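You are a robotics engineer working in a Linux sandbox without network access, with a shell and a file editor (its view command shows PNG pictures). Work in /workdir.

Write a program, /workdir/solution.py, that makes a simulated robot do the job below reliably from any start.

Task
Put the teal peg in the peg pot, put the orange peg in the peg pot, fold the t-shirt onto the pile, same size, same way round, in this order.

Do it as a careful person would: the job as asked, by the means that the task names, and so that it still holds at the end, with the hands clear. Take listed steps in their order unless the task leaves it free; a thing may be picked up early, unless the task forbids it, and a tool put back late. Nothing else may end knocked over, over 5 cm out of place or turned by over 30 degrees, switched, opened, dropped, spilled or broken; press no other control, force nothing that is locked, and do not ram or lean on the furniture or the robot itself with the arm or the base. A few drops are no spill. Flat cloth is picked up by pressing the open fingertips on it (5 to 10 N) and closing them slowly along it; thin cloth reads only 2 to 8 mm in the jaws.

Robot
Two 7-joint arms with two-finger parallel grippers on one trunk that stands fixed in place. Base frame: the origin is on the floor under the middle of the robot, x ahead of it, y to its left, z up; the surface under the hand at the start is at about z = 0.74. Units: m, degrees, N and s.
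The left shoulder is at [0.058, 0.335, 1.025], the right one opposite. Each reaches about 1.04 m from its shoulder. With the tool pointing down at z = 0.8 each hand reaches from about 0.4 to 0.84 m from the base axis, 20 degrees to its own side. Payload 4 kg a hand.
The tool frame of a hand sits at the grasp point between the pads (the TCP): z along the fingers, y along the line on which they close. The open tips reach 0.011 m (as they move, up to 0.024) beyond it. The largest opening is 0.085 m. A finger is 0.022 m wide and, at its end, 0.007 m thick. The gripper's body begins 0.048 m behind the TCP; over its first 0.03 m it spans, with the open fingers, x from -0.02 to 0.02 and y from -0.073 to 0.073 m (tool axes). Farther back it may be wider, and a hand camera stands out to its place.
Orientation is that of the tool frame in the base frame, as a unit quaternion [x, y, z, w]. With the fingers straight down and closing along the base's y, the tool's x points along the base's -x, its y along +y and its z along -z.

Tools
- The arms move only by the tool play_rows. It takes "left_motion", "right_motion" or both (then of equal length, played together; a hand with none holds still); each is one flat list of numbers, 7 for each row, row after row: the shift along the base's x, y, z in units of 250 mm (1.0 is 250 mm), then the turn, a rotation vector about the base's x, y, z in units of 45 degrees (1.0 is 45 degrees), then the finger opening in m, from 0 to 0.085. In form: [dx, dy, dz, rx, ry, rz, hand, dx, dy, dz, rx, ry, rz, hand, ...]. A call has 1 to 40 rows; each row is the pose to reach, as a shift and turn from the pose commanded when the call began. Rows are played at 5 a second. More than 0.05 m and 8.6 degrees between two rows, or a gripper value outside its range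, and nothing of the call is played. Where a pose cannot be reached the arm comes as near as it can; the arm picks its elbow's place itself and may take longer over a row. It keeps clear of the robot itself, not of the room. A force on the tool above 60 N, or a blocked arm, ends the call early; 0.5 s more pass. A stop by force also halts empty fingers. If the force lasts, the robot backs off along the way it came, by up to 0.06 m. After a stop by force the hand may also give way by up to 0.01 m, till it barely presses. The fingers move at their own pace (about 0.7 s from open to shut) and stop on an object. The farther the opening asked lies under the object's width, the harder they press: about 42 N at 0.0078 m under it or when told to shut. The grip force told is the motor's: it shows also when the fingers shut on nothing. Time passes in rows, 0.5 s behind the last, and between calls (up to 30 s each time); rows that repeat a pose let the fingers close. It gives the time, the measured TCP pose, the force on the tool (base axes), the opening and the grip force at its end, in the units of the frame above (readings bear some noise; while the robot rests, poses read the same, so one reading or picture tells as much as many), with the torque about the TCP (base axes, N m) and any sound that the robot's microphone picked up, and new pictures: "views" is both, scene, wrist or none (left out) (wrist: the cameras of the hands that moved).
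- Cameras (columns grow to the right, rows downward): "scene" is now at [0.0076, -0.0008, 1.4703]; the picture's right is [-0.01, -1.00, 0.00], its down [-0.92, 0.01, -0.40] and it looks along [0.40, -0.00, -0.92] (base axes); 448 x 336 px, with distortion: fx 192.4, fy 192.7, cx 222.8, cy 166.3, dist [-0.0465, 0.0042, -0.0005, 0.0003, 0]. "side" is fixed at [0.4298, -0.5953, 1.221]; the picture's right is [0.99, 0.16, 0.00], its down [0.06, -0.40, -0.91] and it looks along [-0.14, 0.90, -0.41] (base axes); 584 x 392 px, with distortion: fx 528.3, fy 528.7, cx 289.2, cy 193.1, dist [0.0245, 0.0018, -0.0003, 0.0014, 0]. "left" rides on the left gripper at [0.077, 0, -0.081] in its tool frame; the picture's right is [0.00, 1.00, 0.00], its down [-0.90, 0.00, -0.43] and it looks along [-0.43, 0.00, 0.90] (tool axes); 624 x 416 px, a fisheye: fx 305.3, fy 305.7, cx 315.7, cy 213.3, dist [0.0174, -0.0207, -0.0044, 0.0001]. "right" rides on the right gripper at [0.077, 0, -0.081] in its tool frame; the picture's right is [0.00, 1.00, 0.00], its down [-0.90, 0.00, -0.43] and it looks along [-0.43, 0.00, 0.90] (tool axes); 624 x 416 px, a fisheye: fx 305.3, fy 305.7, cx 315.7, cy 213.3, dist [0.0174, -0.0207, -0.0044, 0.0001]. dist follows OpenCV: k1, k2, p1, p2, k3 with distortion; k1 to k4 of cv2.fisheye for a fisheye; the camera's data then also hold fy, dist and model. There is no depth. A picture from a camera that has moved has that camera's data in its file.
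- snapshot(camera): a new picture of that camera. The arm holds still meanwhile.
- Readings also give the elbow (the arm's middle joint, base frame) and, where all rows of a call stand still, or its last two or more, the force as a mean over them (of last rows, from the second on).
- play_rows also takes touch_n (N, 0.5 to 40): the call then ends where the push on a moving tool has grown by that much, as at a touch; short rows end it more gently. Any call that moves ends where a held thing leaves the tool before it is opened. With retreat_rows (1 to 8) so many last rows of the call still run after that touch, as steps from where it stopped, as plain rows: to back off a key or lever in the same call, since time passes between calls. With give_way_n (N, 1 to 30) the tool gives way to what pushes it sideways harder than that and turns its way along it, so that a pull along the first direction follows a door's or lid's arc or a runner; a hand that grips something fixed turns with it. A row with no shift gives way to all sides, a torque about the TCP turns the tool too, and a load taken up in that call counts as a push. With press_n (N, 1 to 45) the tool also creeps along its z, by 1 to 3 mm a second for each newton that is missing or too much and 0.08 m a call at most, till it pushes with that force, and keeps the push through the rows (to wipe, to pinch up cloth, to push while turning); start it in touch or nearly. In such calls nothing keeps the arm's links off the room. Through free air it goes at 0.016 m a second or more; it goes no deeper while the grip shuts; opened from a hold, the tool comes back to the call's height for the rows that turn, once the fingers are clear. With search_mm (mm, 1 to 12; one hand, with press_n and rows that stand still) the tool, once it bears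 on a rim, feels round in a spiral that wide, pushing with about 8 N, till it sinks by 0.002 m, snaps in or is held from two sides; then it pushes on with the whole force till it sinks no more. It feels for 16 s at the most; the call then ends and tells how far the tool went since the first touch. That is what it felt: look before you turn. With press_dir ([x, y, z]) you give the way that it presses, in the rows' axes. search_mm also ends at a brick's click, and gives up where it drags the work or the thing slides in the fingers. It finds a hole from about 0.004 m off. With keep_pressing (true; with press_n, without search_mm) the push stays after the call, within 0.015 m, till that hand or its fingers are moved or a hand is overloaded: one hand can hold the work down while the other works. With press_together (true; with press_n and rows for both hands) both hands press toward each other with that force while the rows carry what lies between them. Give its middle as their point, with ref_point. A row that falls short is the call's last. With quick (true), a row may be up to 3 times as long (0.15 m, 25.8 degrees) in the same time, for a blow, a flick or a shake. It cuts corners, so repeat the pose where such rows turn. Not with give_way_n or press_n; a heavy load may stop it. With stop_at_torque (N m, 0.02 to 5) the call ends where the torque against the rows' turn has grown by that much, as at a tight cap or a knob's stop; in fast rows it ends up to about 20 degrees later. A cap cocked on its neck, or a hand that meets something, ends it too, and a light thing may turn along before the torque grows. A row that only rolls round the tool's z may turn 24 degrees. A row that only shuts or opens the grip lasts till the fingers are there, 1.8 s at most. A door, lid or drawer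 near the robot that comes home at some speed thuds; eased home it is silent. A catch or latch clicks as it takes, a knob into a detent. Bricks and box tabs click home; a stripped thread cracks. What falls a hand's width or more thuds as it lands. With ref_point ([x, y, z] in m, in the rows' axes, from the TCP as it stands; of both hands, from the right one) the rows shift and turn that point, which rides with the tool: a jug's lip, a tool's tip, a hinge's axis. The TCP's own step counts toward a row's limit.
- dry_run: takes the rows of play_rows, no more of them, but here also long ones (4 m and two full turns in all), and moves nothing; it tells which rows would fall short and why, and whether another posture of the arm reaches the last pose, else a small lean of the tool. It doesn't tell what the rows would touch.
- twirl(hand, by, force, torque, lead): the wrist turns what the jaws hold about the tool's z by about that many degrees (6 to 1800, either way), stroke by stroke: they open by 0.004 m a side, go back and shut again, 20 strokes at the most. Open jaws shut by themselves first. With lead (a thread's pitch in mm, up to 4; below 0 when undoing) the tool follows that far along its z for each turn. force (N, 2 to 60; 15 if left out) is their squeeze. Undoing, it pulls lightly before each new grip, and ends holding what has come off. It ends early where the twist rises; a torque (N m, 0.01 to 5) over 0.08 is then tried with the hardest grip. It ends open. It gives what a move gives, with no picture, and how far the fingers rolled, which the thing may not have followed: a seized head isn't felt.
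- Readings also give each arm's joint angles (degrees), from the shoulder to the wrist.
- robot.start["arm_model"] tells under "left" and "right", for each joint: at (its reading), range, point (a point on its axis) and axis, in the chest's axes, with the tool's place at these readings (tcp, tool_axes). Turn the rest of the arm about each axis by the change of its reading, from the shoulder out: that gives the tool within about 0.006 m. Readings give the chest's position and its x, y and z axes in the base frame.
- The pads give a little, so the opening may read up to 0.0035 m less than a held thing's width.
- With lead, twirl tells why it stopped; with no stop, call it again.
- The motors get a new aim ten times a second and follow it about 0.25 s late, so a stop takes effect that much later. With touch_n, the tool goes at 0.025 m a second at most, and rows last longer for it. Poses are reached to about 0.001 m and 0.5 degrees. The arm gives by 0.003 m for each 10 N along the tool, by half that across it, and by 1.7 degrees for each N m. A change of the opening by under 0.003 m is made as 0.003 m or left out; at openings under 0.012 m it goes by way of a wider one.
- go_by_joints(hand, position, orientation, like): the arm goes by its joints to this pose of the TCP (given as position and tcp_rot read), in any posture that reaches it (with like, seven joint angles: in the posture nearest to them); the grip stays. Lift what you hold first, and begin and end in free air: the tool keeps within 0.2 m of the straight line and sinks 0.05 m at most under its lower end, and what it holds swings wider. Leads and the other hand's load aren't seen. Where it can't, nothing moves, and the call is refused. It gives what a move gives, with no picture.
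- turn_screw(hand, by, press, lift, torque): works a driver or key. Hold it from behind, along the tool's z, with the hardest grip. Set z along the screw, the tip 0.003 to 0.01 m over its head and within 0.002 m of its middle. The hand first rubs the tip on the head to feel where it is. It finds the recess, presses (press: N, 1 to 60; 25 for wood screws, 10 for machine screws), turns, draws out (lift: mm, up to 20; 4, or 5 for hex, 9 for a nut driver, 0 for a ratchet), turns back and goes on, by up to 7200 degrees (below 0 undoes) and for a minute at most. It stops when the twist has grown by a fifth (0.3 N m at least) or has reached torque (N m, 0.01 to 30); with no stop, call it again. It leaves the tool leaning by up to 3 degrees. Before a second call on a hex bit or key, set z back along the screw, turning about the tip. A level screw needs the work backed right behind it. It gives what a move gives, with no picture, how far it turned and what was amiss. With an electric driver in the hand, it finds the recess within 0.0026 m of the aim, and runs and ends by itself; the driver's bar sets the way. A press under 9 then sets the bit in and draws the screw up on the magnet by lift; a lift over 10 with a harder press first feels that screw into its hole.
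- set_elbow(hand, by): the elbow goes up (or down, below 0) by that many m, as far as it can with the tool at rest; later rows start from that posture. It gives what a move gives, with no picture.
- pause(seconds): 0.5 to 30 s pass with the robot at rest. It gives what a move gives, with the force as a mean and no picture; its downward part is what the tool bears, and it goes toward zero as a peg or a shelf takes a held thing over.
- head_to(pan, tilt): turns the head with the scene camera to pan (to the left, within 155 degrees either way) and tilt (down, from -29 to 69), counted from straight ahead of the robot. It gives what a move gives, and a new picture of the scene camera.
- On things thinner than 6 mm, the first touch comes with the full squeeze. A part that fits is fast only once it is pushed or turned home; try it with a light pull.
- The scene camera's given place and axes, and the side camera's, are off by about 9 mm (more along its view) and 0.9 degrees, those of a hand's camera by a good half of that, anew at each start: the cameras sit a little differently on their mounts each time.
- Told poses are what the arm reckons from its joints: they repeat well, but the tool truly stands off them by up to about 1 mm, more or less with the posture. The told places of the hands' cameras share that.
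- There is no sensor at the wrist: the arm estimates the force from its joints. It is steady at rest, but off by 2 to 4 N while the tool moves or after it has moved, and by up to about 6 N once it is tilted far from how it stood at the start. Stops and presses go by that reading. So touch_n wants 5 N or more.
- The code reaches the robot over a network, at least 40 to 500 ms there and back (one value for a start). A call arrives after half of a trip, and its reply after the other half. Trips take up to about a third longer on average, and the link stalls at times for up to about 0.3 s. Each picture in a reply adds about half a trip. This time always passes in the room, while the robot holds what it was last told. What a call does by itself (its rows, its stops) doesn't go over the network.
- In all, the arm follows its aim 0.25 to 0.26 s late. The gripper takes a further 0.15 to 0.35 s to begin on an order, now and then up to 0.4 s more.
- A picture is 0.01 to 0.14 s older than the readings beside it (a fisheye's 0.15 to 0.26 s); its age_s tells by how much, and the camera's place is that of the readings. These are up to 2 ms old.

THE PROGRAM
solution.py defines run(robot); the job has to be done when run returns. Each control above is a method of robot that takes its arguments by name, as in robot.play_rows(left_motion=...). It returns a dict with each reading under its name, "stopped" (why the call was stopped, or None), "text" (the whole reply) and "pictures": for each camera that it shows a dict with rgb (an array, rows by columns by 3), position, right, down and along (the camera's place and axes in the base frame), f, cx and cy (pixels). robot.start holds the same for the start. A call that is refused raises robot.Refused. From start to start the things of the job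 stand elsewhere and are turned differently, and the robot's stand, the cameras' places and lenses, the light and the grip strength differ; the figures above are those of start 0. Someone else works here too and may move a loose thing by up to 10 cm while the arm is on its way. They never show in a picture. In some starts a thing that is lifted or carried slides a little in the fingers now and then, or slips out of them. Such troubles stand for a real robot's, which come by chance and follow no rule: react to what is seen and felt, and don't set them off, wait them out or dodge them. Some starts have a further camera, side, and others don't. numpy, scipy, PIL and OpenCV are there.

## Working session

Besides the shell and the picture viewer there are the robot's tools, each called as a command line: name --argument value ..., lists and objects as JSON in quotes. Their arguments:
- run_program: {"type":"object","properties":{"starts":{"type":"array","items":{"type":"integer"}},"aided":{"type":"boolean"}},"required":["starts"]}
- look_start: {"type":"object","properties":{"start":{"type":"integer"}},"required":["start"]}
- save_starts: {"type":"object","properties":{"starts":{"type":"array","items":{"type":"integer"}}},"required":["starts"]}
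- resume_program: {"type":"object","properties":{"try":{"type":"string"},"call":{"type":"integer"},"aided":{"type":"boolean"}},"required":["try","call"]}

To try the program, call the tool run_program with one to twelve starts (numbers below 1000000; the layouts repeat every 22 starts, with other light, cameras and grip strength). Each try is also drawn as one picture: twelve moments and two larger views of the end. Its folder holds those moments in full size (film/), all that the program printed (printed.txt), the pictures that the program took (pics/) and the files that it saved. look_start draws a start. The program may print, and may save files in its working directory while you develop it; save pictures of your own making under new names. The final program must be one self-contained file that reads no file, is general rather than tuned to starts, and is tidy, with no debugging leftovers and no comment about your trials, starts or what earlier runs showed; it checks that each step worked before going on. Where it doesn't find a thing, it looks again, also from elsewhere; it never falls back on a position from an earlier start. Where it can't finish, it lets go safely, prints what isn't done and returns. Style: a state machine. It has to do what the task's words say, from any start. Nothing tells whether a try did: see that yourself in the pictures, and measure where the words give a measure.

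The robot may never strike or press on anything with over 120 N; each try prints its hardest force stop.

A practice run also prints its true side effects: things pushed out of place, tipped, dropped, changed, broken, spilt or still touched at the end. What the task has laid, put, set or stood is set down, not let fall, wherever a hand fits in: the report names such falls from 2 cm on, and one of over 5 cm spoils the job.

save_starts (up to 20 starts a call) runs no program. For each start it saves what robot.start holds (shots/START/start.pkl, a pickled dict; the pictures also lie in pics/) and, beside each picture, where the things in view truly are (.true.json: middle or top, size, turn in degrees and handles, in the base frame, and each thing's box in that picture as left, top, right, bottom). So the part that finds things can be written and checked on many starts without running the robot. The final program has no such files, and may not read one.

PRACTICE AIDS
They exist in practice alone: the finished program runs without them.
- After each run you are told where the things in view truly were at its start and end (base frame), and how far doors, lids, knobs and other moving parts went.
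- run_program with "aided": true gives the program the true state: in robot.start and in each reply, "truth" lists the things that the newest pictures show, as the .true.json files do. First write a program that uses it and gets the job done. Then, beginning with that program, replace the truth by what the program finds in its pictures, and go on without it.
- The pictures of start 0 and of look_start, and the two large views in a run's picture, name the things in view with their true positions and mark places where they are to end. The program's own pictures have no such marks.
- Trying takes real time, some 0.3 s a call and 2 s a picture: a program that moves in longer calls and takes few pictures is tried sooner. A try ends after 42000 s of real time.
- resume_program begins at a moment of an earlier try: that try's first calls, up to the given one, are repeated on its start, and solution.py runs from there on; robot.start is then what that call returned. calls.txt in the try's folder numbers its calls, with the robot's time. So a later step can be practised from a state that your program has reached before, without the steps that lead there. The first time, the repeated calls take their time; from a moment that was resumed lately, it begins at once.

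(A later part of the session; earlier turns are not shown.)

```bash
cd /workdir && cat src/30_things.py src/40_scene.py
```

```text
# ---------------------------------------------------------------- the things on the table

PEGS = ("teal", "orange")
CLOTH = TABLE + 0.004
NEAREST_WORK = 0.31
PEG_LENGTH, PEG_WIDTH, PEG_MIDDLE = 0.076, 0.022, TABLE + 0.013
POT_FLOOR, POT_RIM = TABLE + 0.010, TABLE + 0.046
MAT_TOP = TABLE + 0.006
PILE_SIDE, PILE_TOP = TABLE + 0.042, TABLE + 0.051
PILE_ROUNDING, PILE_BOARD = 0.011, 0.015


def find_table(photo):
    """The table's top; its frame looks from the front edge to the back."""
    patches = photo.outlines("wood", TABLE, join=3, trim=7)
    if not patches or patches[0].area < 0.25:
        return None
    hull = cv2.convexHull(patches[0].polygon)[:, 0].astype(float)
    ring = cv2.approxPolyDP(hull.astype(np.float32), 0.012, True)[:, 0].astype(float)
    sides = [(a, b) for a, b in zip(ring, np.roll(ring, -1, axis=0))
             if unit(heading(b - a) + 90) @ a > 0]
    if not sides:
        return None
    a, b = max(sides, key=lambda side: np.linalg.norm(side[1] - side[0]))
    return patches[0].box(heading(b - a) + 90)


def patches_in(photo, colour, height, region, but=None, **shaping):
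    """The patches of a colour whose middles lie in one box and well clear of another."""
    return [outline for outline in photo.outlines(colour, height, **shaping)
            if region.distance(outline.centre) < 0 and (but is None or but.distance(outline.centre) > 0.03)]


def spot(photo, colour, height, region, least_area, but=None):
    patches = patches_in(photo, colour, height, region, but)
    return patches[0] if patches and patches[0].area > least_area else None


def find_peg(photo, colour, table):
    for outline in patches_in(photo, colour, PEG_MIDDLE, table, join=7, trim=2):
        box = outline.box(outline.long_axis())
        if not outline.hidden.any() and abs(box.length - PEG_LENGTH) < 0.016 and 0.012 < box.width < 0.04:
            return box
    return None


def find_pot(photo, table, pile):
    outline = spot(photo, "red", POT_RIM, table, 0.006, pile)
    return outline.tightest_box() if outline and not outline.hidden.any() else None


def find_mat(photo, table):
    patches = patches_in(photo, "slate", MAT_TOP, table, join=3, trim=5)
    return patches[0].tightest_box() if patches and patches[0].area > 0.004 else None


def find_pile(photo, table):
    """The pile's top shirt; its frame looks toward the collar, which lies away from the print."""
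    outline = spot(photo, "blue", PILE_SIDE, table, 0.02)
    if outline is None or outline.hidden.any():
        return None
    box = outline.tightest_box()
    prints = [patch for patch in photo.outlines("red", PILE_TOP) if box.distance(patch.centre) < -0.02]
    if not prints:
        return None
    turn = 180 if box.frame.local(prints[0].centre)[0] > 0 else 0
    return Box(Frame(box.centre, wrap(box.frame.angle + turn)), box.length + PILE_ROUNDING, box.width + PILE_ROUNDING)


def find_shirt(photos, centre, height):
    """The outline of the yellow cloth about centre, from pictures that may each show a part of it."""
    cell, half = 0.0015, 260
    steps = np.arange(-half, half + 1) * cell
    x, y = np.meshgrid(centre[0] + steps, centre[1] + steps)
    points = np.dstack([x, y, np.full_like(x, height)])
    clear = np.array([photo.sample(photo.clear, points) for photo in photos])
    yellow = np.array([photo.sample(photo.mask("yellow"), points) for photo in photos]) & clear
    mask = (yellow.any(axis=0) & (yellow | ~clear).all(axis=0)).astype(np.uint8)
    mask = cv2.morphologyEx(cv2.morphologyEx(mask, cv2.MORPH_CLOSE, disc(5)), cv2.MORPH_OPEN, disc(3))
    found = trace(mask, clear.any(axis=0), lambda cells: centre + (cells - half) * cell)
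    return found[0] if found and found[0].area > 0.01 else None


def farthest_corners(outline, across):
    """Where to grip the two corners that lie farthest apart, best along `across`."""
    hull = cv2.convexHull(outline.polygon, returnPoints=False)[:, 0]
    points = outline.points[hull]
    inward = ndimage.uniform_filter1d(outline.points, 81, axis=0, mode="wrap")[hull] - points
    sharpness = np.linalg.norm(inward, axis=1)
    spans = points[:, None] - points
    score = np.linalg.norm(spans, axis=-1) + 0.15 * spans @ across + 0.7 * (sharpness[:, None] + sharpness)
    pair = np.unravel_index(score.argmax(), score.shape)
    return {hand: beside_corner(outline, hull[index], inward[index]) for hand, index in zip(HANDS, pair)}


def beside_corner(outline, index, inward):
    """A frame on the straighter edge of a corner of the cloth, a little way from it, that looks into the cloth."""
    corner = outline.points[index]
    edges = [outline.points.take(index + way * np.arange(8, 80), axis=0, mode="wrap") for way in (1, -1)]
    edge = min(edges, key=lambda edge: np.linalg.svd(edge - edge.mean(axis=0), compute_uv=False)[1])[:50]
    line = Frame(edge.mean(axis=0), heading(edge[25:].mean(axis=0) - edge[:25].mean(axis=0)))
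    return Frame(line.point(line.local(corner)[0] + 0.023, 0), line.angle + 90 * np.sign(line.left @ inward))


class Spread:
    """Cloth that lies spread out, measured in a frame that looks along it from its near end."""

    def __init__(self, outline, frame):
        self.outline = outline
        self.frame = Frame(frame.point(frame.local(outline.points)[:, 0].min(), 0), frame.angle)
        self.local = self.frame.local(outline.points)
        self.length = self.local[:, 0].max()

    def extreme(self, way, ahead=(-1, 1), left=(-1, 1)):
        """The point (ahead, left) that lies farthest along `way` within those bounds."""
        inside = ((self.local >= [ahead[0], left[0]]) & (self.local <= [ahead[1], left[1]])).all(axis=1)
        return self.local[np.where(inside, self.local @ way, self.local @ way - 10).argmax()]

    def side(self, sign, ahead):
        """How far out the left (+1) or right (-1) edge lies at that distance from the near end."""
        return sign * self.extreme([0, sign], ahead=(ahead - 0.003, ahead + 0.003))[1]

    def end(self, sign, left):
        """Where the far (+1) or near (-1) end lies at that distance from the middle line."""
        return self.extreme([sign, 0], left=(left - 0.003, left + 0.003))[0]

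    def centred(self, first, last):
        """Measured anew from the line midway between its sides, taken over that share of its length."""
        spread = self
        for _ in range(2):
            ahead = np.linspace(first, last, 15) * spread.length
            middle = [(spread.side(1, a) - spread.side(-1, a)) / 2 for a in ahead]
            slope = np.clip(stats.siegelslopes(middle, ahead)[0], -0.15, 0.15)
            offset = np.median(middle - slope * ahead)
            frame = Frame(spread.frame.point(0, offset), spread.frame.angle + math.degrees(math.atan(slope)))
            spread = Spread(self.outline, frame)
        return spread

    def neck(self):
        """How far to the left the middle of the near end lies, judged by the shoulders' slopes."""
        return np.median([(self.side(1, a) - self.side(-1, a)) / 2 for a in np.linspace(0.008, 0.045, 9)])

    def width(self, first, last):
        ahead = np.linspace(first, last, 15) * self.length
        return np.median([self.side(1, a) + self.side(-1, a) for a in ahead])


# ---------------------------------------------------------------- looking about

CAMERA = np.array([0.077, 0.0, -0.081])
CLEAR_SIGHT = np.array([-math.sin(math.radians(10)), 0.0, math.cos(math.radians(10))])


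class Scene:
    """Looks for the things with the head and the hands, and keeps where they were last seen."""

    def __init__(self, robot, arms):
        self.robot, self.arms = robot, arms
        self.offset = both(lambda hand: np.zeros(3))
        self.clarity = both(lambda hand: 0.15)
        self.table = self.pot = self.mat = self.pile = None
        self.roughly = {}

    def photo(self, hand):
        """The hand's newest picture; its fingertips serve to correct the camera's place."""
        picture, pose = self.arms.reading["pictures"][hand], self.arms.measured(hand)
        opening = min(self.arms.width(hand), OPEN)
        if opening > 0.035 and self.clarity[hand] < 0.3:
            offset, clarity = mount_offset(picture, pose, opening)
            if clarity > self.clarity[hand]:
                self.offset[hand], self.clarity[hand] = offset, clarity
        return Photo(picture, self.offset[hand], pose.pos + pose.rot.apply([FINGER_WIDTH / 2, 0, tip_reach(opening)]))

    def viewpoint(self, hand, point, distance, yaw=None, grip=OPEN):
        """The pose whose camera has point in the middle of what the fingers leave clear."""
        yaw = self.arms.easy_yaw(hand, point) if yaw is None else yaw
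        return self.arms.reaching(hand, point, yaw, grip, carried=CAMERA + distance * CLEAR_SIGHT)

    def look(self, poses):
        """Rises to these poses and gives their pictures."""
        if not self.arms.move(self.arms.rising(poses, 0.92), poses, poses, views="wrist") and not self.arms.reading["pictures"]:
            self.arms.move({hand: self.arms.pose[hand] for hand in poses}, views="wrist")
        return [self.photo(hand) for hand in poses]

    def head_photo(self, pan, tilt):
        return Photo(self.robot.head_to(pan=pan, tilt=tilt)["pictures"]["scene"])

    def overview(self):
        """With the arms at rest, notes roughly where everything is."""
        self.arms.rest(*HANDS)
        self.table = self.table or find_table(Photo(self.robot.start["pictures"]["scene"]))
        for pan in (heading(self.table.centre) if self.table else 0, 0, 40, -40):
            photo = self.head_photo(pan, 52)
            table = find_table(photo)
            if table:
                break
        else:
            raise Stuck("no table is in sight")
        self.table = table
        pile = spot(photo, "blue", PILE_SIDE, table, 0.01)
        beside = pile and pile.tightest_box()
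        found = {"pile": pile, "pot": spot(photo, "red", POT_RIM, table, 0.004, beside),
                 "mat": find_mat(photo, table), "shirt": spot(photo, "yellow", TABLE + 0.02, table, 0.01),
                 "teal": spot(photo, "teal", PEG_MIDDLE, table, 0.0001, beside),
                 "orange": spot(photo, "orange", PEG_MIDDLE, table, 0.0001, beside)}
        self.roughly.update({name: outline.centre for name, outline in found.items() if outline})

    def search(self, name, height, distance, find, hand=None, grip=OPEN):
        """Looks closely where a thing was last seen; failing that, with the head and by the other things."""
        for attempt in range(3):
            if attempt:
                self.overview()
            names = [name, "pot", "mat", "shirt"] if attempt or name not in self.roughly else [name]
            for place in [self.roughly[other] for other in dict.fromkeys(names) if other in self.roughly]:
                thing = self.close_in(hand or self.arms.nearest(place), name, at(place, height), distance, find, grip)
                if thing:
                    return thing
        raise Stuck(f"the {name} can't be found")

    def close_in(self, hand, name, point, distance, find, grip=OPEN):
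        """Finds a thing about point, if need be from higher up, and measures it from straight above."""
        self.arms.make_way_for(hand)
        farther = 0.0
        for _ in range(4):
            photo, = self.look({hand: self.viewpoint(hand, point, distance + farther, grip=grip)})
            thing = find(photo)
            if thing:
                self.roughly[name] = thing.centre
                if not farther and np.linalg.norm(thing.centre - point[:2]) < 0.3 * distance:
                    break
                point, farther = at(thing.centre, point[2]), 0.0
            elif farther:
                break
            else:
                farther = 0.14
        return thing

    def peg(self, colour, hand):
        return self.search(colour, PEG_MIDDLE, 0.24, lambda photo: find_peg(photo, colour, self.table), hand)

    def note_pot(self, photo):
        pot = find_pot(photo, self.table, self.pile)
        if pot:
            self.pot = pot
        return pot

    def look_at_pot(self):
        self.search("pot", POT_RIM, 0.26, self.note_pot)

    def pegs_in_pot(self):
        """Where the pegs that are in the pot lie, by their colours."""
        self.look_at_pot()
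        photo = self.photo(self.arms.nearest(self.pot.centre))
        found = {colour: spot(photo, colour, POT_FLOOR + 0.008, self.pot, 0.0002) for colour in PEGS}
        return {colour: outline.centre for colour, outline in found.items() if outline}

    def look_at_mat(self):
        """The mat under the pot is no obstacle, but a step that spoils a pinch."""
        place = self.roughly.get("mat", self.pot.centre)
        self.mat = self.close_in(self.arms.nearest(place), "mat", at(place, MAT_TOP), 0.36,
                                 lambda photo: find_mat(photo, self.table)) or self.pot

    def look_at_pile(self):
        self.pile = self.search("pile", PILE_TOP, 0.36, lambda photo: find_pile(photo, self.table))

    def heap(self):
        def find(photo):
            outline = find_shirt([photo], photo.ground([[photo.data["cx"], photo.data["cy"] * 0.6]], TABLE)[0], CLOTH)
            return outline if outline and not outline.hidden.any() else None
        return self.search("shirt", CLOTH, 0.36, find)

    def spread(self, frame, length):
        """The shirt that lies about `length` long in that frame; each hand looks at its own side of it."""
        for farther in (0.0, 0.06, 0.06):
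            centre = frame.point(length / 2, 0)
            photos = self.look(both(lambda hand: self.viewpoint(
                hand, at(frame.point(length / 2, SIDE[hand] * 0.135), CLOTH), 0.36 + farther,
                frame.angle + 180 + 90 * SIDE[hand])))
            outline = find_shirt(photos, centre, CLOTH)
            if outline is None:
                return None
            self.roughly["shirt"] = outline.centre
            if not outline.hidden.any():
                break
            frame = Frame(frame.origin + outline.centre - centre, frame.angle)
        return Spread(outline, frame)

    def level(self, point):
        """The height of what cloth lies on at point."""
        if self.pile.distance(point) < 0:
            return PILE_TOP
        return MAT_TOP if self.mat.distance(point) < 0 else TABLE

    def lane(self, room):
        """The frame, looking away from the robot, that best leaves room for discs (ahead, left, radius)."""
        room = np.array([(ahead, share * left, radius) for ahead, left, radius in room for share in np.linspace(-1, 1, 6)])
        ahead, left = np.meshgrid(np.arange(0.03, 0.3, 0.01) - self.table.length / 2, np.arange(-0.4, 0.4, 0.005))
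        origins = self.table.frame.point(ahead.ravel(), left.ravel())
        lanes = []
        for turn in range(-15, 16, 3):
            angle = self.table.frame.angle + turn
            points = origins[:, None] + Frame(np.zeros(2), angle).point(room[:, 0], room[:, 1])
            gap = np.minimum(self.pot.distance(points), self.pile.distance(points) - PILE_BOARD) - room[:, 2]
            reach = np.max([np.linalg.norm(points - self.arms.shoulder[hand][:2], axis=-1) for hand in HANDS], axis=0)
            cost = (400 * np.maximum(0.03 - gap, 0).max(axis=1) ** 2
                    + 2.0 * np.maximum(0.02 - self.mat.distance(points), 0).max(axis=1)
                    + 10 * np.maximum(self.table.distance(points) + 0.02, 0).max(axis=1)
                    + 10 * np.maximum(NEAREST_WORK - origins[:, 0], 0)
                    + reach.max(axis=1) + 0.006 * abs(turn))
            lanes.append((cost.min(), Frame(origins[cost.argmin()], angle)))
        return min(lanes, key=lambda lane: lane[0])[1]
```

```bash
cd /workdir && cat src/50_handling.py
```

```text
# ---------------------------------------------------------------- handling

PEG_OPENING, PEG_TIPS = 0.036, TABLE + 0.008
PINCH_OPENING, PINCH_FORCE = 0.03, 8.0
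HANDS_APART = 0.13


@dataclass(frozen=True, eq=False)
class Grip:
    """An open pose on cloth, and the way from there into the cloth.

    A scooping hand goes that way while it shuts, so that its inner finger stays in place.
    """
    pose: Pose
    inward: np.ndarray
    scoops: bool = False

    @property
    def taken(self):
        """The point of the cloth that will hang from the shut jaws."""
        return self.pose.tips[:2] + self.inward * self.pose.grip / 2

    def shut(self, pose):
        across = pose.rot.apply([0, pose.grip / 2, 0])
        return pose.but(grip=0.0).moved(at(self.inward * pose.grip / 2, -abs(across[2])) * self.scoops)

    def deeper(self):
        return replace(self, pose=self.pose.but(grip=self.pose.grip + 0.005).moved(at(self.inward * 0.005, 0)))


class Handling:
    """What the hands do to pegs and cloth."""

    def __init__(self, arms, scene):
        self.arms, self.scene = arms, scene

    def holds_peg(self, hand):
        return 0.008 < self.arms.width(hand) < 0.028

    def take_peg(self, hand, peg):
        """Grips a peg across, where the fingers have most room beside the pot, and lifts it."""
        arms = self.arms
        finger = np.meshgrid([-FINGER_WIDTH / 2, 0, FINGER_WIDTH / 2], np.array([-1, 1]) * (PEG_OPENING / 2 + 0.014))

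        def merit(shift):
            return min(self.scene.pot.distance(peg.frame.point(finger[0] + shift, finger[1])).min(), 0.008) - 0.1 * abs(shift)

        shift = max(np.linspace(-0.02, 0.02, 21), key=merit)
        point = at(peg.frame.point(shift, 0), PEG_TIPS)
        outward = arms.easy_yaw(hand, point) + 25 * SIDE[hand]
        grip = arms.standing(hand, point, arms.yaw_closing(hand, point, peg.frame.angle + 90, outward), PEG_OPENING)
        if arms.move(arms.raised(0.1, {hand: grip}), arms.raised(0.03, {hand: grip})):
            if arms.move({hand: grip}, step=0.01, touch_n=12) or arms.pose[hand].pos[2] < grip.pos[2] + 0.003:
                arms.move({hand: grip.but(grip=0.0)})
        if not (arms.pose[hand].grip == 0 and self.holds_peg(hand)):
            self.let_go({hand: PEG_OPENING})
            return None
        middle = grip.rot.inv().apply(at(peg.centre, PEG_MIDDLE) - grip.pos)
        arms.move(arms.raised(0.1, {hand: arms.pose[hand]}))
        return middle if self.holds_peg(hand) else None

    def set_peg(self, hand, middle, taken):
        """Sets the held peg, whose middle is given in the tool frame, down in the freer half of the pot."""
        arms, pot = self.arms, self.scene.pot
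        place = max((pot.frame.point(ahead, 0) for ahead in (0.02, -0.02)),
                    key=lambda place: min([np.linalg.norm(place - other) for other in taken], default=0))
        yaw = arms.yaw_closing(hand, place, pot.frame.angle, arms.easy_yaw(hand, place))
        floor = arms.reaching(hand, at(place, POT_FLOOR + 0.008), yaw, 0.0, arms.pose[hand].lean, middle)
        if not arms.move(arms.raised(0.09, {hand: floor}), arms.raised(0.05, {hand: floor})) or not self.holds_peg(hand):
            return False
        arms.move({hand: floor.moved(UP * -0.008)}, step=0.01, touch_n=8)
        if arms.pose[hand].pos[2] > floor.pos[2] + 0.025:
            arms.move(arms.raised(0.09, {hand: floor}))
            return False
        self.let_go({hand: arms.width(hand) + 0.009})
        return True

    def let_go(self, openings):
        opened = {hand: self.arms.pose[hand].but(grip=opening) for hand, opening in openings.items()}
        self.arms.move(opened)
        self.arms.move(self.arms.raised(0.1, opened))

    def holds_cloth(self, hand, least=0.0003):
        return self.arms.pose[hand].grip == 0 and self.arms.width(hand) > least

    def at_edge(self, hand, edge, like=None, lean=UPRIGHT, bite=None, opening=None):
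        """The grip that closes across an edge; `edge` is a frame on it that looks into the cloth."""
        bite, opening = bite or P["bite"], opening or P["opening"]
        point = edge.point(bite - opening / 2, 0)
        yaw = self.arms.yaw_closing(hand, point, edge.angle, like)
        return Grip(self.arms.standing(hand, at(point, self.scene.level(edge.origin) - 0.001), yaw, opening, lean), edge.ahead)

    def around_edge(self, hand, edge):
        """The grip that takes all layers of a thick edge; it leans so that its outer finger is the lower."""
        opening, tilt = P["scoop_open"], P["scoop_lean"]
        pose = self.at_edge(hand, edge, bite=P["scoop_bite"], opening=opening).pose
        rise = (opening / 2 + FINGER_THICKNESS) * math.sin(math.radians(tilt))
        return Grip(Pose.bringing(TIPS, pose.tips + UP * rise, pose.yaw, pose.lean + edge.ahead * tilt, opening), edge.ahead, True)

    def has_room(self, poses):
        """Whether the hands stay clear of each other, and their fingers of the pot."""
        tips = [pose.tips[:2] for pose in poses.values()]
        if len(tips) > 1 and np.linalg.norm(tips[0] - tips[1]) < HANDS_APART:
            return False
        fingers = [pose.tips + pose.rot.apply([x * FINGER_WIDTH / 2, y * (pose.grip / 2 + 0.02), -z * 0.045])
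                   for pose in poses.values() for x in (-1, 1) for y in (-1, 0, 1) for z in (0, 1)]
        return self.scene.pot.distance(np.array(fingers)[:, :2]).min() > 0.002

    def pinch(self, grips, *approach, least=0.0012):
        """Presses the open fingertips on the cloth and shuts them; a hand that stays empty tries farther in.

        Gives the grips as they were made, or None, with the hands open and lifted.
        """
        arms, grips = self.arms, dict(grips)
        poses = {hand: grip.pose for hand, grip in grips.items()}
        if not (self.has_room(poses) and arms.move(*approach or [arms.raised(0.11, poses)], arms.raised(0.03, poses))):
            return None
        idle = {hand: arms.push(hand) for hand in poses}
        for attempt in range(3):
            arms.move(arms.raised(0.006, poses), poses)
            pressing = {hand: pose.moved(UP * 0.0003 * max(arms.push(hand) - idle[hand] - PINCH_FORCE, -6))
                        for hand, pose in poses.items()}
            shut = {hand: grips[hand].shut(pose) for hand, pose in pressing.items()}
            arms.move(pressing, shut, *[shut] * 2 * grips[next(iter(shut))].scoops, step=0.005)
            log("    TRY", TAG[0], attempt, {hand: (self.arms.width(hand), round(arms.push(hand) - idle[hand])) for hand in poses})
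            empty = [hand for hand in poses if not self.holds_cloth(hand, least)]
            if not empty:
                return grips
            grips.update({hand: grips[hand].deeper() for hand in empty})
            poses = {hand: grips[hand].pose for hand in empty}
            arms.move({hand: arms.pose[hand].moved(UP * 0.008) for hand in empty}, arms.raised(0.015, poses))
        self.let_go({hand: PINCH_OPENING for hand in grips})
        return None

    def carry(self, *stations, step=0.045):
        """Takes pinched cloth through stations; tells whether it is still held at the last."""
        return self.arms.move(*stations, step=step) and all(self.holds_cloth(hand) for hand in stations[-1])

    def swing(self, ends, height):
        """Folds: takes pinched edges over in flat arcs, which leave the cloth slack, to these poses."""
        stations = []
        for phase in np.linspace(0, math.pi, 7)[1:-1]:
            station = {}
            for hand, end in ends.items():
                start = self.arms.pose[hand]
                pose = start.toward(end, (1 - math.cos(phase)) / 2)
                rise = height * np.linalg.norm(end.tips - start.tips) / 2 * math.sin(phase)
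                station[hand] = self.arms.reaching(hand, pose.tips + UP * rise, pose.yaw, 0.0, pose.lean)
            stations.append(station)
        return self.carry(*stations, ends, step=0.04)

    def release(self, sweeps):
        """Opens, and sweeps the edges that stood up in the jaws flat by these shifts."""
        opened, swept = {}, {}
        for hand, sweep in sweeps.items():
            pose = self.arms.pose[hand].but(grip=P["let"])
            opened[hand] = pose = pose.moved(UP * abs(pose.rot.apply([0, pose.grip / 2, 0])[2]))
            swept[hand] = self.arms.reaching(hand, pose.tips + sweep, pose.yaw, pose.grip, pose.lean)
        self.arms.move(opened, swept, self.arms.raised(0.05, swept))
```

```bash
cd /workdir && cat src/60_job.py dev/foot.py
```

```text
# ---------------------------------------------------------------- the job

SHIRT_LENGTH, SHIRT_WIDTH, CUFF_SPAN = 0.435, 0.31, 0.445
# The room that the cloth and the hands need about a lane, as discs (ahead, to either side, radius).
ROOM_FACE_UP = [(0.03, 0.15, 0.05), (0.1, 0.16, 0.0), (0.17, 0.21, 0.03), (0.23, 0.21, 0.01), (0.28, 0.2, 0.0)]
ROOM_FACE_DOWN = [(0.0, 0.07, 0.0), (0.05, 0.15, 0.0), (0.12, 0.21, 0.04), (0.2, 0.17, 0.0), (0.27, 0.16, 0.0),
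                  (0.34, 0.16, 0.0), (0.42, 0.16, 0.04)]
P = dict(bite=0.027, opening=0.03, let=0.03, hem_bite=0.034, hem_in=0.009, hem_stretch=0.004, s=0.13, sh_bite=0.024, late=False, lay_drag=0.03,
         line_cuff=-0.003, line_hem=-0.010, side_arc=0.6, stretch=0.005, cuff_roll=60, cross_lean=36, own_lean=20, drop=0.01, drop2=0.022, end_lean=0.3,
         cuff_bite=0.028, cuff_open=0.03, cuff_sweep=0.03, half_allow=0.0, half_arc=0.7, half_lat=0.075, half_bite=0.036, half_open=0.04, half_drop=0.026, half_sweep=0.02,
         scoop_open=0.045, scoop_bite=0.028, scoop_lean=10, sl=0.13, sr=0.13, k=1.3)


class Job:
    """The state machine. Each state returns the next one, and the last returns None."""

    ATTEMPTS = 4

    def __init__(self, robot):
        self.arms = Arms(robot)
        self.scene = Scene(robot, self.arms)
        self.handling = Handling(self.arms, self.scene)
        self.to_do = ["the teal peg isn't in the pot", "the orange peg isn't in the pot",
                      "the t-shirt isn't folded on the pile"]
        self.shirt = None

    def run(self):
        state, visits = self.survey, Counter()
        while state:
            visits[state] += 1
            if visits[state] > self.ATTEMPTS:
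                raise Stuck(f"the step {state.__name__} keeps failing")
            state = state()

    def survey(self):
        self.scene.overview()
        self.scene.look_at_pile()
        self.scene.look_at_pot()
        return self.put_teal_peg

    def put_teal_peg(self):
        return self.put_orange_peg if self.put_peg("teal", {}) else self.put_teal_peg

    def put_orange_peg(self):
        if not self.put_peg("orange", self.potted):
            return self.put_orange_peg
        self.scene.look_at_mat()
        return self.spread_by_cuffs

    def put_peg(self, colour, potted):
        scene, handling = self.scene, self.handling
        hand = self.arms.nearest(scene.pot.centre)
        peg = scene.peg(colour, hand)
        middle = handling.take_peg(hand, peg)
        if middle is None:
            return False
        for _ in range(self.ATTEMPTS):
            if not handling.holds_peg(hand) or handling.set_peg(hand, middle, potted.values()):
                break
            scene.search("pot", POT_RIM, 0.26, scene.note_pot, hand, grip=0.0)
        self.potted = scene.pegs_in_pot()
        return colour in self.potted

    def held_out(self, frame, ahead, height, half_span):
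        """Both hands side by side over a lane, their jaws closing along it."""
        def pose(hand):
            yaw = self.arms.pose[hand].yaw
            return self.arms.reaching(hand, at(frame.point(ahead, SIDE[hand] * half_span), TABLE + height),
                                      yaw + wrap(frame.angle + 90 - yaw, 180), 0.0)
        return both(pose)

    def spread_by_cuffs(self):
        """Lifts the heap by the cuffs, which stick out of it, and lays it with its hem toward the robot."""
        arms, scene, handling = self.arms, self.scene, self.handling
        grips = {}
        for hand, edge in farthest_corners(scene.heap(), scene.table.frame.left).items():
            point = edge.point(0.012, 0)
            yaw = arms.yaw_closing(hand, point, edge.angle + 90, scene.table.frame.angle + 200 + 90 * SIDE[hand])
            grips[hand] = Grip(arms.standing(hand, at(point, scene.level(point) + 0.0005), yaw, 0.04), edge.ahead)
        if not handling.pinch(grips, arms.raised(0.2, both(lambda hand: grips[hand].pose))):
            return self.spread_by_cuffs
        lane, half = scene.lane(ROOM_FACE_UP), CUFF_SPAN / 2 - 0.011
        if not (handling.carry(self.held_out(lane, 0.05, 0.336, 0.17), self.held_out(lane, -0.02, 0.346, half))
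                and handling.carry(self.held_out(lane, 0.27, 0.11, half), self.held_out(lane, 0.26, 0.012, half - 0.02), step=0.04)):
            return self.put_down
        handling.let_go(both(lambda hand: PINCH_OPENING))
        self.shirt = scene.spread(lane, 0.27)
        return self.turn_over

    def put_down(self):
        raise Stuck("lost the cloth")

    def turn_over(self):
        """Hangs the shirt from the corners of its hem and draws it out, face down and collar toward the robot."""
        arms, scene, handling, shirt = self.arms, self.scene, self.handling, self.shirt
        lane = scene.lane(ROOM_FACE_DOWN)
        corners = both(lambda hand: shirt.frame.point(*shirt.extreme([-1.5, SIDE[hand]], ahead=(0, 0.08))))
        shirt = Spread(shirt.outline, Frame((corners["left"] + corners["right"]) / 2, heading(corners["left"] - corners["right"]) - 90))

        def grip(hand):
            side = SIDE[hand]
            end = shirt.end(-1, shirt.frame.local(corners[hand])[1] - side * 0.015)
            edge = Frame(shirt.frame.point(end, side * (shirt.side(side, end + 0.025) - P["hem_in"])), shirt.frame.angle)
            return handling.at_edge(hand, edge, shirt.frame.angle + 90, bite=P["hem_bite"])

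        grips = handling.pinch(both(grip))
        if not grips:
            self.shirt = scene.spread(self.shirt.frame, self.shirt.length)
            return self.turn_over
        half = np.linalg.norm(grips["left"].taken - grips["right"].taken) / 2 + P["hem_stretch"]
        end = SHIRT_LENGTH - P["hem_bite"] + 0.012
        lift = both(lambda hand: arms.reaching(hand, arms.pose[hand].tips + at(shirt.frame.ahead * 0.04, 0.2), arms.pose[hand].yaw, 0.0))
        if not (handling.carry(lift, self.held_out(lane, 0.04, 0.42, half), self.held_out(lane, -P["lay_drag"], end + 0.025, half))
                and handling.carry(self.held_out(lane, end - 0.22, 0.23, half), self.held_out(lane, end - 0.03, 0.03, half),
                                   self.held_out(lane, end, 0.008, half))):
            return self.put_down
        handling.release(both(lambda hand: at(lane.ahead * 0.03, 0)))
        self.shirt = scene.spread(lane, SHIRT_LENGTH).centred(0.52, 0.92)
        if not (self.shirt.length > 0.33 and self.shirt.width(0.52, 0.92) > 0.2):
            raise Stuck("not flat")
        return self.smooth_out

    def smooth_out(self):
        """Hangs the shirt from its shoulders and draws it out once more, still face down."""
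        arms, scene, handling, shirt = self.arms, self.scene, self.handling, self.shirt
        lane, half = scene.lane(ROOM_FACE_DOWN), P["s"]
        middle = shirt.neck()

        def grip(hand):
            left = middle + SIDE[hand] * half
            edge = Frame(shirt.frame.point(shirt.end(-1, left), left), shirt.frame.angle - SIDE[hand] * 8)
            return handling.at_edge(hand, edge, shirt.frame.angle + 90, bite=P["sh_bite"])

        grips = handling.pinch(both(grip))
        if not grips:
            self.shirt = scene.spread(shirt.frame, shirt.length).centred(0.52, 0.92)
            return self.smooth_out
        half = np.linalg.norm(both(lambda hand: arms.pose[hand].tips)["left"] - arms.pose["right"].tips) / 2 + 0.001
        held = 0.04 + P["sh_bite"]
        hang = SHIRT_LENGTH - held + 0.03
        if not (handling.carry(self.held_out(lane, 0.15, 0.22, half), self.held_out(lane, 0.36, hang, half), self.held_out(lane, 0.5, hang + 0.01, half))
                and handling.carry(self.held_out(lane, held + 0.21, 0.22, half), self.held_out(lane, *((held - 0.008, 0.05) if P["late"] else (held + 0.02, 0.03)), half),
                                   self.held_out(lane, held - 0.005, 0.008, half))):
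            return self.put_down
        handling.release(both(lambda hand: at(lane.ahead * -0.015, 0.008)))
        self.shirt = scene.spread(lane, SHIRT_LENGTH).centred(0.52, 0.92)
        return self.fold_first_side

    def fold_first_side(self):
        if not self.fold_side("left", P["drop"]):
            return self.fold_first_side
        return self.fold_second_side

    def fold_second_side(self):
        if not self.fold_side("right", P["drop2"]):
            return self.fold_second_side
        self.shirt = self.shirt.centred(0.15, 0.9)
        return self.fold_across

    def fold_side(self, own, cuff_height):
        """Folds one side in to the width of those on the pile, by the hem's corner and the cuff."""
        arms, handling, shirt = self.arms, self.handling, self.shirt
        side, across, frame = SIDE[own], OTHER[own], shirt.frame
        corner = shirt.extreme([1, side])[0] - 0.025
        cuff = shirt.extreme([-0.2, side], ahead=(0.08, 0.14))[0] - 0.015
        edges = {hand: Frame(frame.point(ahead, side * shirt.side(side, ahead)), frame.angle - side * turn)
                 for hand, ahead, turn in ((own, corner, 90), (across, cuff, 50))}
        reach_over = unit(arms.bearing(across, edges[across].origin)) * P["cross_lean"]
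        leaning = handling.at_edge(across, edges[across], lean=reach_over).pose
        arms.make_way_for(across)
        grips = handling.pinch({across: handling.at_edge(across, edges[across], leaning.yaw, bite=P["cuff_bite"], opening=P["cuff_open"])})
        held = False
        if grips:
            arms.move({across: arms.reaching(across, arms.pose[across].tips + UP * 0.012, leaning.yaw, 0.0, leaning.lean)})
            grip = handling.at_edge(own, edges[own], lean=frame.ahead * P["own_lean"])
            grips.update(handling.pinch({own: grip}, arms.raised(0.2, {own: grip.pose})) or {})
            if own in grips:
                ends = {}
                for hand, line, stretch, height, yaw, lean in (
                        (own, P["line_hem"], P["stretch"], P["drop"], grip.pose.yaw, grip.pose.lean),
                        (across, P["line_cuff"], -P["stretch"], cuff_height, leaning.yaw - side * P["cuff_roll"], leaning.lean * P["end_lean"])):
                    ahead, left = frame.local(grips[hand].taken)
                    point = at(frame.point(ahead + stretch, side * (self.scene.pile.width + 2 * line) - left), TABLE + height)
                    ends[hand] = arms.reaching(hand, point, yaw, 0.0, lean)
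                held = handling.swing(ends, P["side_arc"])
                handling.release({own: at(-side * frame.left * 0.03, 0), across: at(-side * frame.left * P["cuff_sweep"], 0)})
            else:
                handling.let_go({across: PINCH_OPENING})
        arms.move({**arms.rising([own], 0.92),
                   across: arms.reaching(across, at(frame.point(cuff, -side * 0.1), TABLE + 0.1), leaning.yaw, PINCH_OPENING, leaning.lean / 2)})
        self.shirt = self.scene.spread(frame, shirt.length)
        return held

    def fold_across(self):
        """Folds the collar's half over the hem's half, to the length of those on the pile."""
        arms, handling, shirt = self.arms, self.handling, self.shirt
        frame, length = shirt.frame, self.scene.pile.length

        def grip(hand):
            left = SIDE[hand] * P["half_lat"]
            return handling.at_edge(hand, Frame(frame.point(shirt.end(-1, left), left), frame.angle), frame.angle + 90,
                                    -SIDE[hand] * frame.left * 12, P["half_bite"], P["half_open"])

        def end(hand):
            ahead, left = frame.local(grips[hand].taken)
            point = at(frame.point(2 * length - ahead - P["half_allow"], left), TABLE + P["half_drop"])
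            return arms.reaching(hand, point, grips[hand].pose.yaw, 0.0, grips[hand].pose.lean)

        grips = handling.pinch(both(grip))
        held = False
        if grips:
            held = handling.swing(both(end), P["half_arc"])
            handling.release(both(lambda hand: at(frame.ahead * P["half_sweep"], 0)))
        if not held:
            self.shirt = self.scene.spread(frame, shirt.length).centred(0.15, 0.9)
            return self.fold_across
        self.shirt = self.scene.spread(Frame(frame.point(length, 0), frame.angle), length).centred(0.15, 0.8)
        return self.stack

    def stack(self):
        """Takes the folded shirt by both its sides and carries it, level, onto the pile."""
        arms, scene, handling, shirt = self.arms, self.scene, self.handling, self.shirt
        scene.look_at_pile()
        pile, frame = scene.pile, shirt.frame
        along = {"left": P["sl"], "right": P["sr"]}
        grips = handling.pinch(both(lambda hand: handling.around_edge(hand, Frame(
            frame.point(along[hand], SIDE[hand] * shirt.side(SIDE[hand], along[hand])), frame.angle - 90 * SIDE[hand]))))
        if not grips:
            self.shirt = scene.spread(frame, shirt.length)
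            return self.stack
        taken = dict(arms.pose)

        def holding(place, ahead, height, hands=HANDS):
            return {hand: arms.reaching(hand, at(place.point(*frame.local(taken[hand].tips[:2]) + [ahead, 0]), height),
                                        taken[hand].yaw + place.angle - frame.angle, 0.0, -SIDE[hand] * place.left * P["scoop_lean"])
                    for hand in hands}

        middle = (along["left"] + along["right"]) / 2
        droop = 0.75 * max(middle, shirt.length - middle) + 0.02
        lead = P["k"] * (0.105 - middle)
        goal = Frame(pile.frame.point(-shirt.length / 2, 0), pile.frame.angle)
        for short in np.arange(0, 0.2, 0.005):
            near = Frame(goal.origin - short * unit(arms.bearing("left", goal.origin)), goal.angle)
            try:
                down = [holding(near, lead * share, PILE_TOP + height) for share, height in
                        ((1, droop), (0.55, 0.6 * droop), (0.15, 0.27 * droop), (0, 0.013))]
            except Stuck:
                continue
            if np.linalg.norm(down[-1]["left"].lean) < 70:
                break
        log("    SHORT", short, [np.round(station["left"].lean) for station in down])
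        over = [holding(Frame(frame.origin + (near.origin - frame.origin) * t, frame.angle + (near.angle - frame.angle) * t), lead * t, PILE_TOP + droop)
                for t in (0, 0.25, 0.5, 0.75)]
        if not (handling.carry(*over, down[0], step=0.035) and handling.carry(*down[1:], step=0.02)):
            return self.put_down
        handling.release({"left": at(goal.left * 0.015, 0) - 0.03 * arms.pose["left"].fingers})
        if short > 0.01:
            handling.carry(holding(near, 0, PILE_TOP + 0.03, ["right"]), holding(goal, 0, PILE_TOP + 0.03, ["right"]),
                           holding(goal, 0, PILE_TOP + 0.013, ["right"]), step=0.02)
        handling.release({"right": at(goal.left * -0.015, 0) - 0.03 * arms.pose["right"].fingers})
        arms.rest("left")
        return self.inspect

    def inspect(self):
        arms, scene = self.arms, self.scene
        hand = arms.nearest(scene.pile.centre)
        photos = scene.look({hand: scene.viewpoint(hand, at(scene.pile.centre, PILE_TOP), 0.38)})
        outline = find_shirt(photos, scene.pile.centre, PILE_TOP + 0.006)
        local = scene.pile.frame.local(outline.points)
        print("on pile", local.min(axis=0), local.max(axis=0), scene.pile.length, scene.pile.width, outline.area)
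        arms.rest(*HANDS)
        return None


def run(robot):
    job = Job(robot)
    try:
        job.run()
    except Stuck as reason:
        print("Stuck:", reason)


# ---- development harness
import time, os, re, sys, pickle, traceback
T0 = time.time()
N = int(re.search(r"start(\d+)", os.getcwd()).group(1))
LOG = open('log.txt', 'w')
TAG = ['init']; CNT = [0]
def log(*a):
    print(*a, file=LOG, flush=True)
class Spy:
    def __init__(s, robot):
        s.r = robot; s.start = robot.start; s.Refused = robot.Refused
    def __getattr__(s, name):
        f = getattr(s.r, name)
        def g(**k):
            CNT[0] += 1
            try: r = f(**k)
            except s.Refused as e:
                log(CNT[0], TAG[0], name, 'REFUSED', e); raise
            n = max([len(k[m]) // 7 for m in ('left_motion', 'right_motion') if m in k], default=0)
            who = sys._getframe(1); chain = []
            while who and len(chain) < 6:
                chain.append(who.f_code.co_name); who = who.f_back
            chain = [c for c in chain if c not in ('play', 'move', 'g', 'run', '<lambda>', 'w')][:2]
            if 'left_position' in r:
                log(f"{CNT[0]} [+{time.time()-T0:.0f}] {TAG[0]} {'<'.join(chain)} {name} n{n} t{r['time_s']} {r['stopped'] or ''}",
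                    *[f"| {h[0]} {np.round(r[h+'_position'],3).tolist()} F{r[h+'_wrist_force']} w{r[h+'_gripper_width']} j{np.round(r[h+'_joint angles']).astype(int).tolist()}" for h in HANDS if name != 'play_rows' or h + '_motion' in k])
            for l in r['text'].split('\n'):
                if not re.match(r'(time_s|left_|right_|left joints|right joints|chest|head pan)', l): log('     !', l[:300])
            if r.get('pictures'):
                for t in r.get('truth') or []:
                    if 'yellow' in t['name'] and 'own_corners' in t: log('      TRUE own', t['own_corners'], 'neck', t['neck'], 'open', t['lies_open'], 'top', t['top_z'], 'corners', t['corners']); break
                pickle.dump(r, open(f'r{CNT[0]:03d}_{TAG[0]}.pkl', 'wb'))
            return r
        return g
def _wrap_state(name):
    f = getattr(Job, name)
    def w(self):
        TAG[0] = name; log('==', name); return f(self)
    w.__name__ = name; setattr(Job, name, w)
for _n, _v in list(vars(Job).items()):
    if callable(_v) and hasattr(_v, '__code__') and _v.__code__.co_argcount == 1 and _n != 'run': _wrap_state(_n)
_carry = Handling.carry
def carry(self, *a, **k):
    ok = _carry(self, *a, **k)
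    if SNAP and 'side' in self.arms.robot.start['pictures']: self.arms.robot.snapshot(camera='side')
    return ok
Handling.carry = carry
_pinch = Handling.pinch
def pinch(self, poses, *a, **k):
    c = CNT[0] + 1; ok = _pinch(self, poses, *a, **k)
    log('    PINCH', dict(tag=TAG[0], call=c, hands={h: (p.tips.round(4).tolist(), round(float(p.yaw), 1), float(p.grip), float(self.arms.width(h)) * bool(ok)) for h, p in ((h, g.pose) for h, g in (ok or poses).items())}))
    return ok
Handling.pinch = pinch
def _spy_result(cls, name):
    f = getattr(cls, name)
    def w(self, *a, **k):
        v = f(self, *a, **k)
        d = lambda fr: dict(origin=np.round(fr.origin, 4).tolist(), angle=round(float(fr.angle), 1))
        if isinstance(v, Frame): log('   ', name, d(v))
        elif isinstance(v, Box): log('   ', name, a[0], d(v.frame), round(v.length, 3), round(v.width, 3))
        elif isinstance(v, Spread): log('   ', name, d(v.frame), 'len', round(v.length, 3), 'area', round(v.outline.area, 4))
        pickle.dump({h: self.offset[h] for h in HANDS}, open('offsets.pkl', 'wb'))
        return v
    setattr(cls, name, w)
for _n in ('lane', 'search', 'spread'): _spy_result(Scene, _n)
def resume(robot, batch, call, state):
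    d = f'/workdir/runs/{batch}_start{N}'
    first = pickle.load(open(d + '/r000_start.pkl', 'rb')); pickle.dump(first, open('r000_start.pkl', 'wb'))
    spy = Spy(robot); spy.start = {**first, **robot.start}; CNT[0] = call
    job = Job(spy); scene = job.scene; spy.start = first
    scene.offset = pickle.load(open(d + '/offsets.pkl', 'rb')); scene.clarity = both(lambda h: 1.0)
    scene.table = find_table(Photo(first['pictures']['scene']))
    keep = {}
    for l in open(d + '/log.txt'):
        m = re.match(r'(\d+) \[', l)
        if m and int(m.group(1)) > call: break
        m = re.match(r' +(search \w+|spread) (\{.*\}) (?:len )?(\S+) (?:area )?(\S+)', l)
        if m: keep[m.group(1)] = l; f = eval(m.group(2)); keep[m.group(1), 0] = Box(Frame(np.array(f['origin']), f['angle']), float(m.group(3)), float(m.group(4)))
    for k, l in keep.items():
        if isinstance(k, str): log(l.rstrip())
    scene.pile, scene.pot = keep['search pile', 0], keep['search pot', 0]; scene.mat = scene.pot
    scene.roughly.update(pile=scene.pile.centre, pot=scene.pot.centre)
    b = keep['spread', 0]
    pickle.dump(robot.start, open(f'r{call:03d}_resumed.pkl', 'wb')); pickle.dump(scene.offset, open('offsets.pkl', 'wb'))
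    if all(h in robot.start['pictures'] for h in HANDS):
        job.shirt = Spread(find_shirt([scene.photo(h) for h in HANDS], b.frame.point(b.length / 2, 0), CLOTH), b.frame)
        job.shirt = job.shirt.centred(*((0.52, 0.92) if 'side' in state or 'smooth' in state else (0.15, 0.8))) if state != 'fold_second_side' else job.shirt
    job.survey = getattr(job, state)
    try: job.run()
    except Stuck as reason: print('Stuck:', reason)
_run = run
def run(robot):
    P.update(VAR.get(N, {})); log(P)
    try:
        if N in RESUME: return resume(robot, *RESUME[N])
        pickle.dump(robot.start, open('r000_start.pkl', 'wb'))
        _run(Spy(robot))
    except Exception:
        log(traceback.format_exc()); print(traceback.format_exc()[-300:])
```

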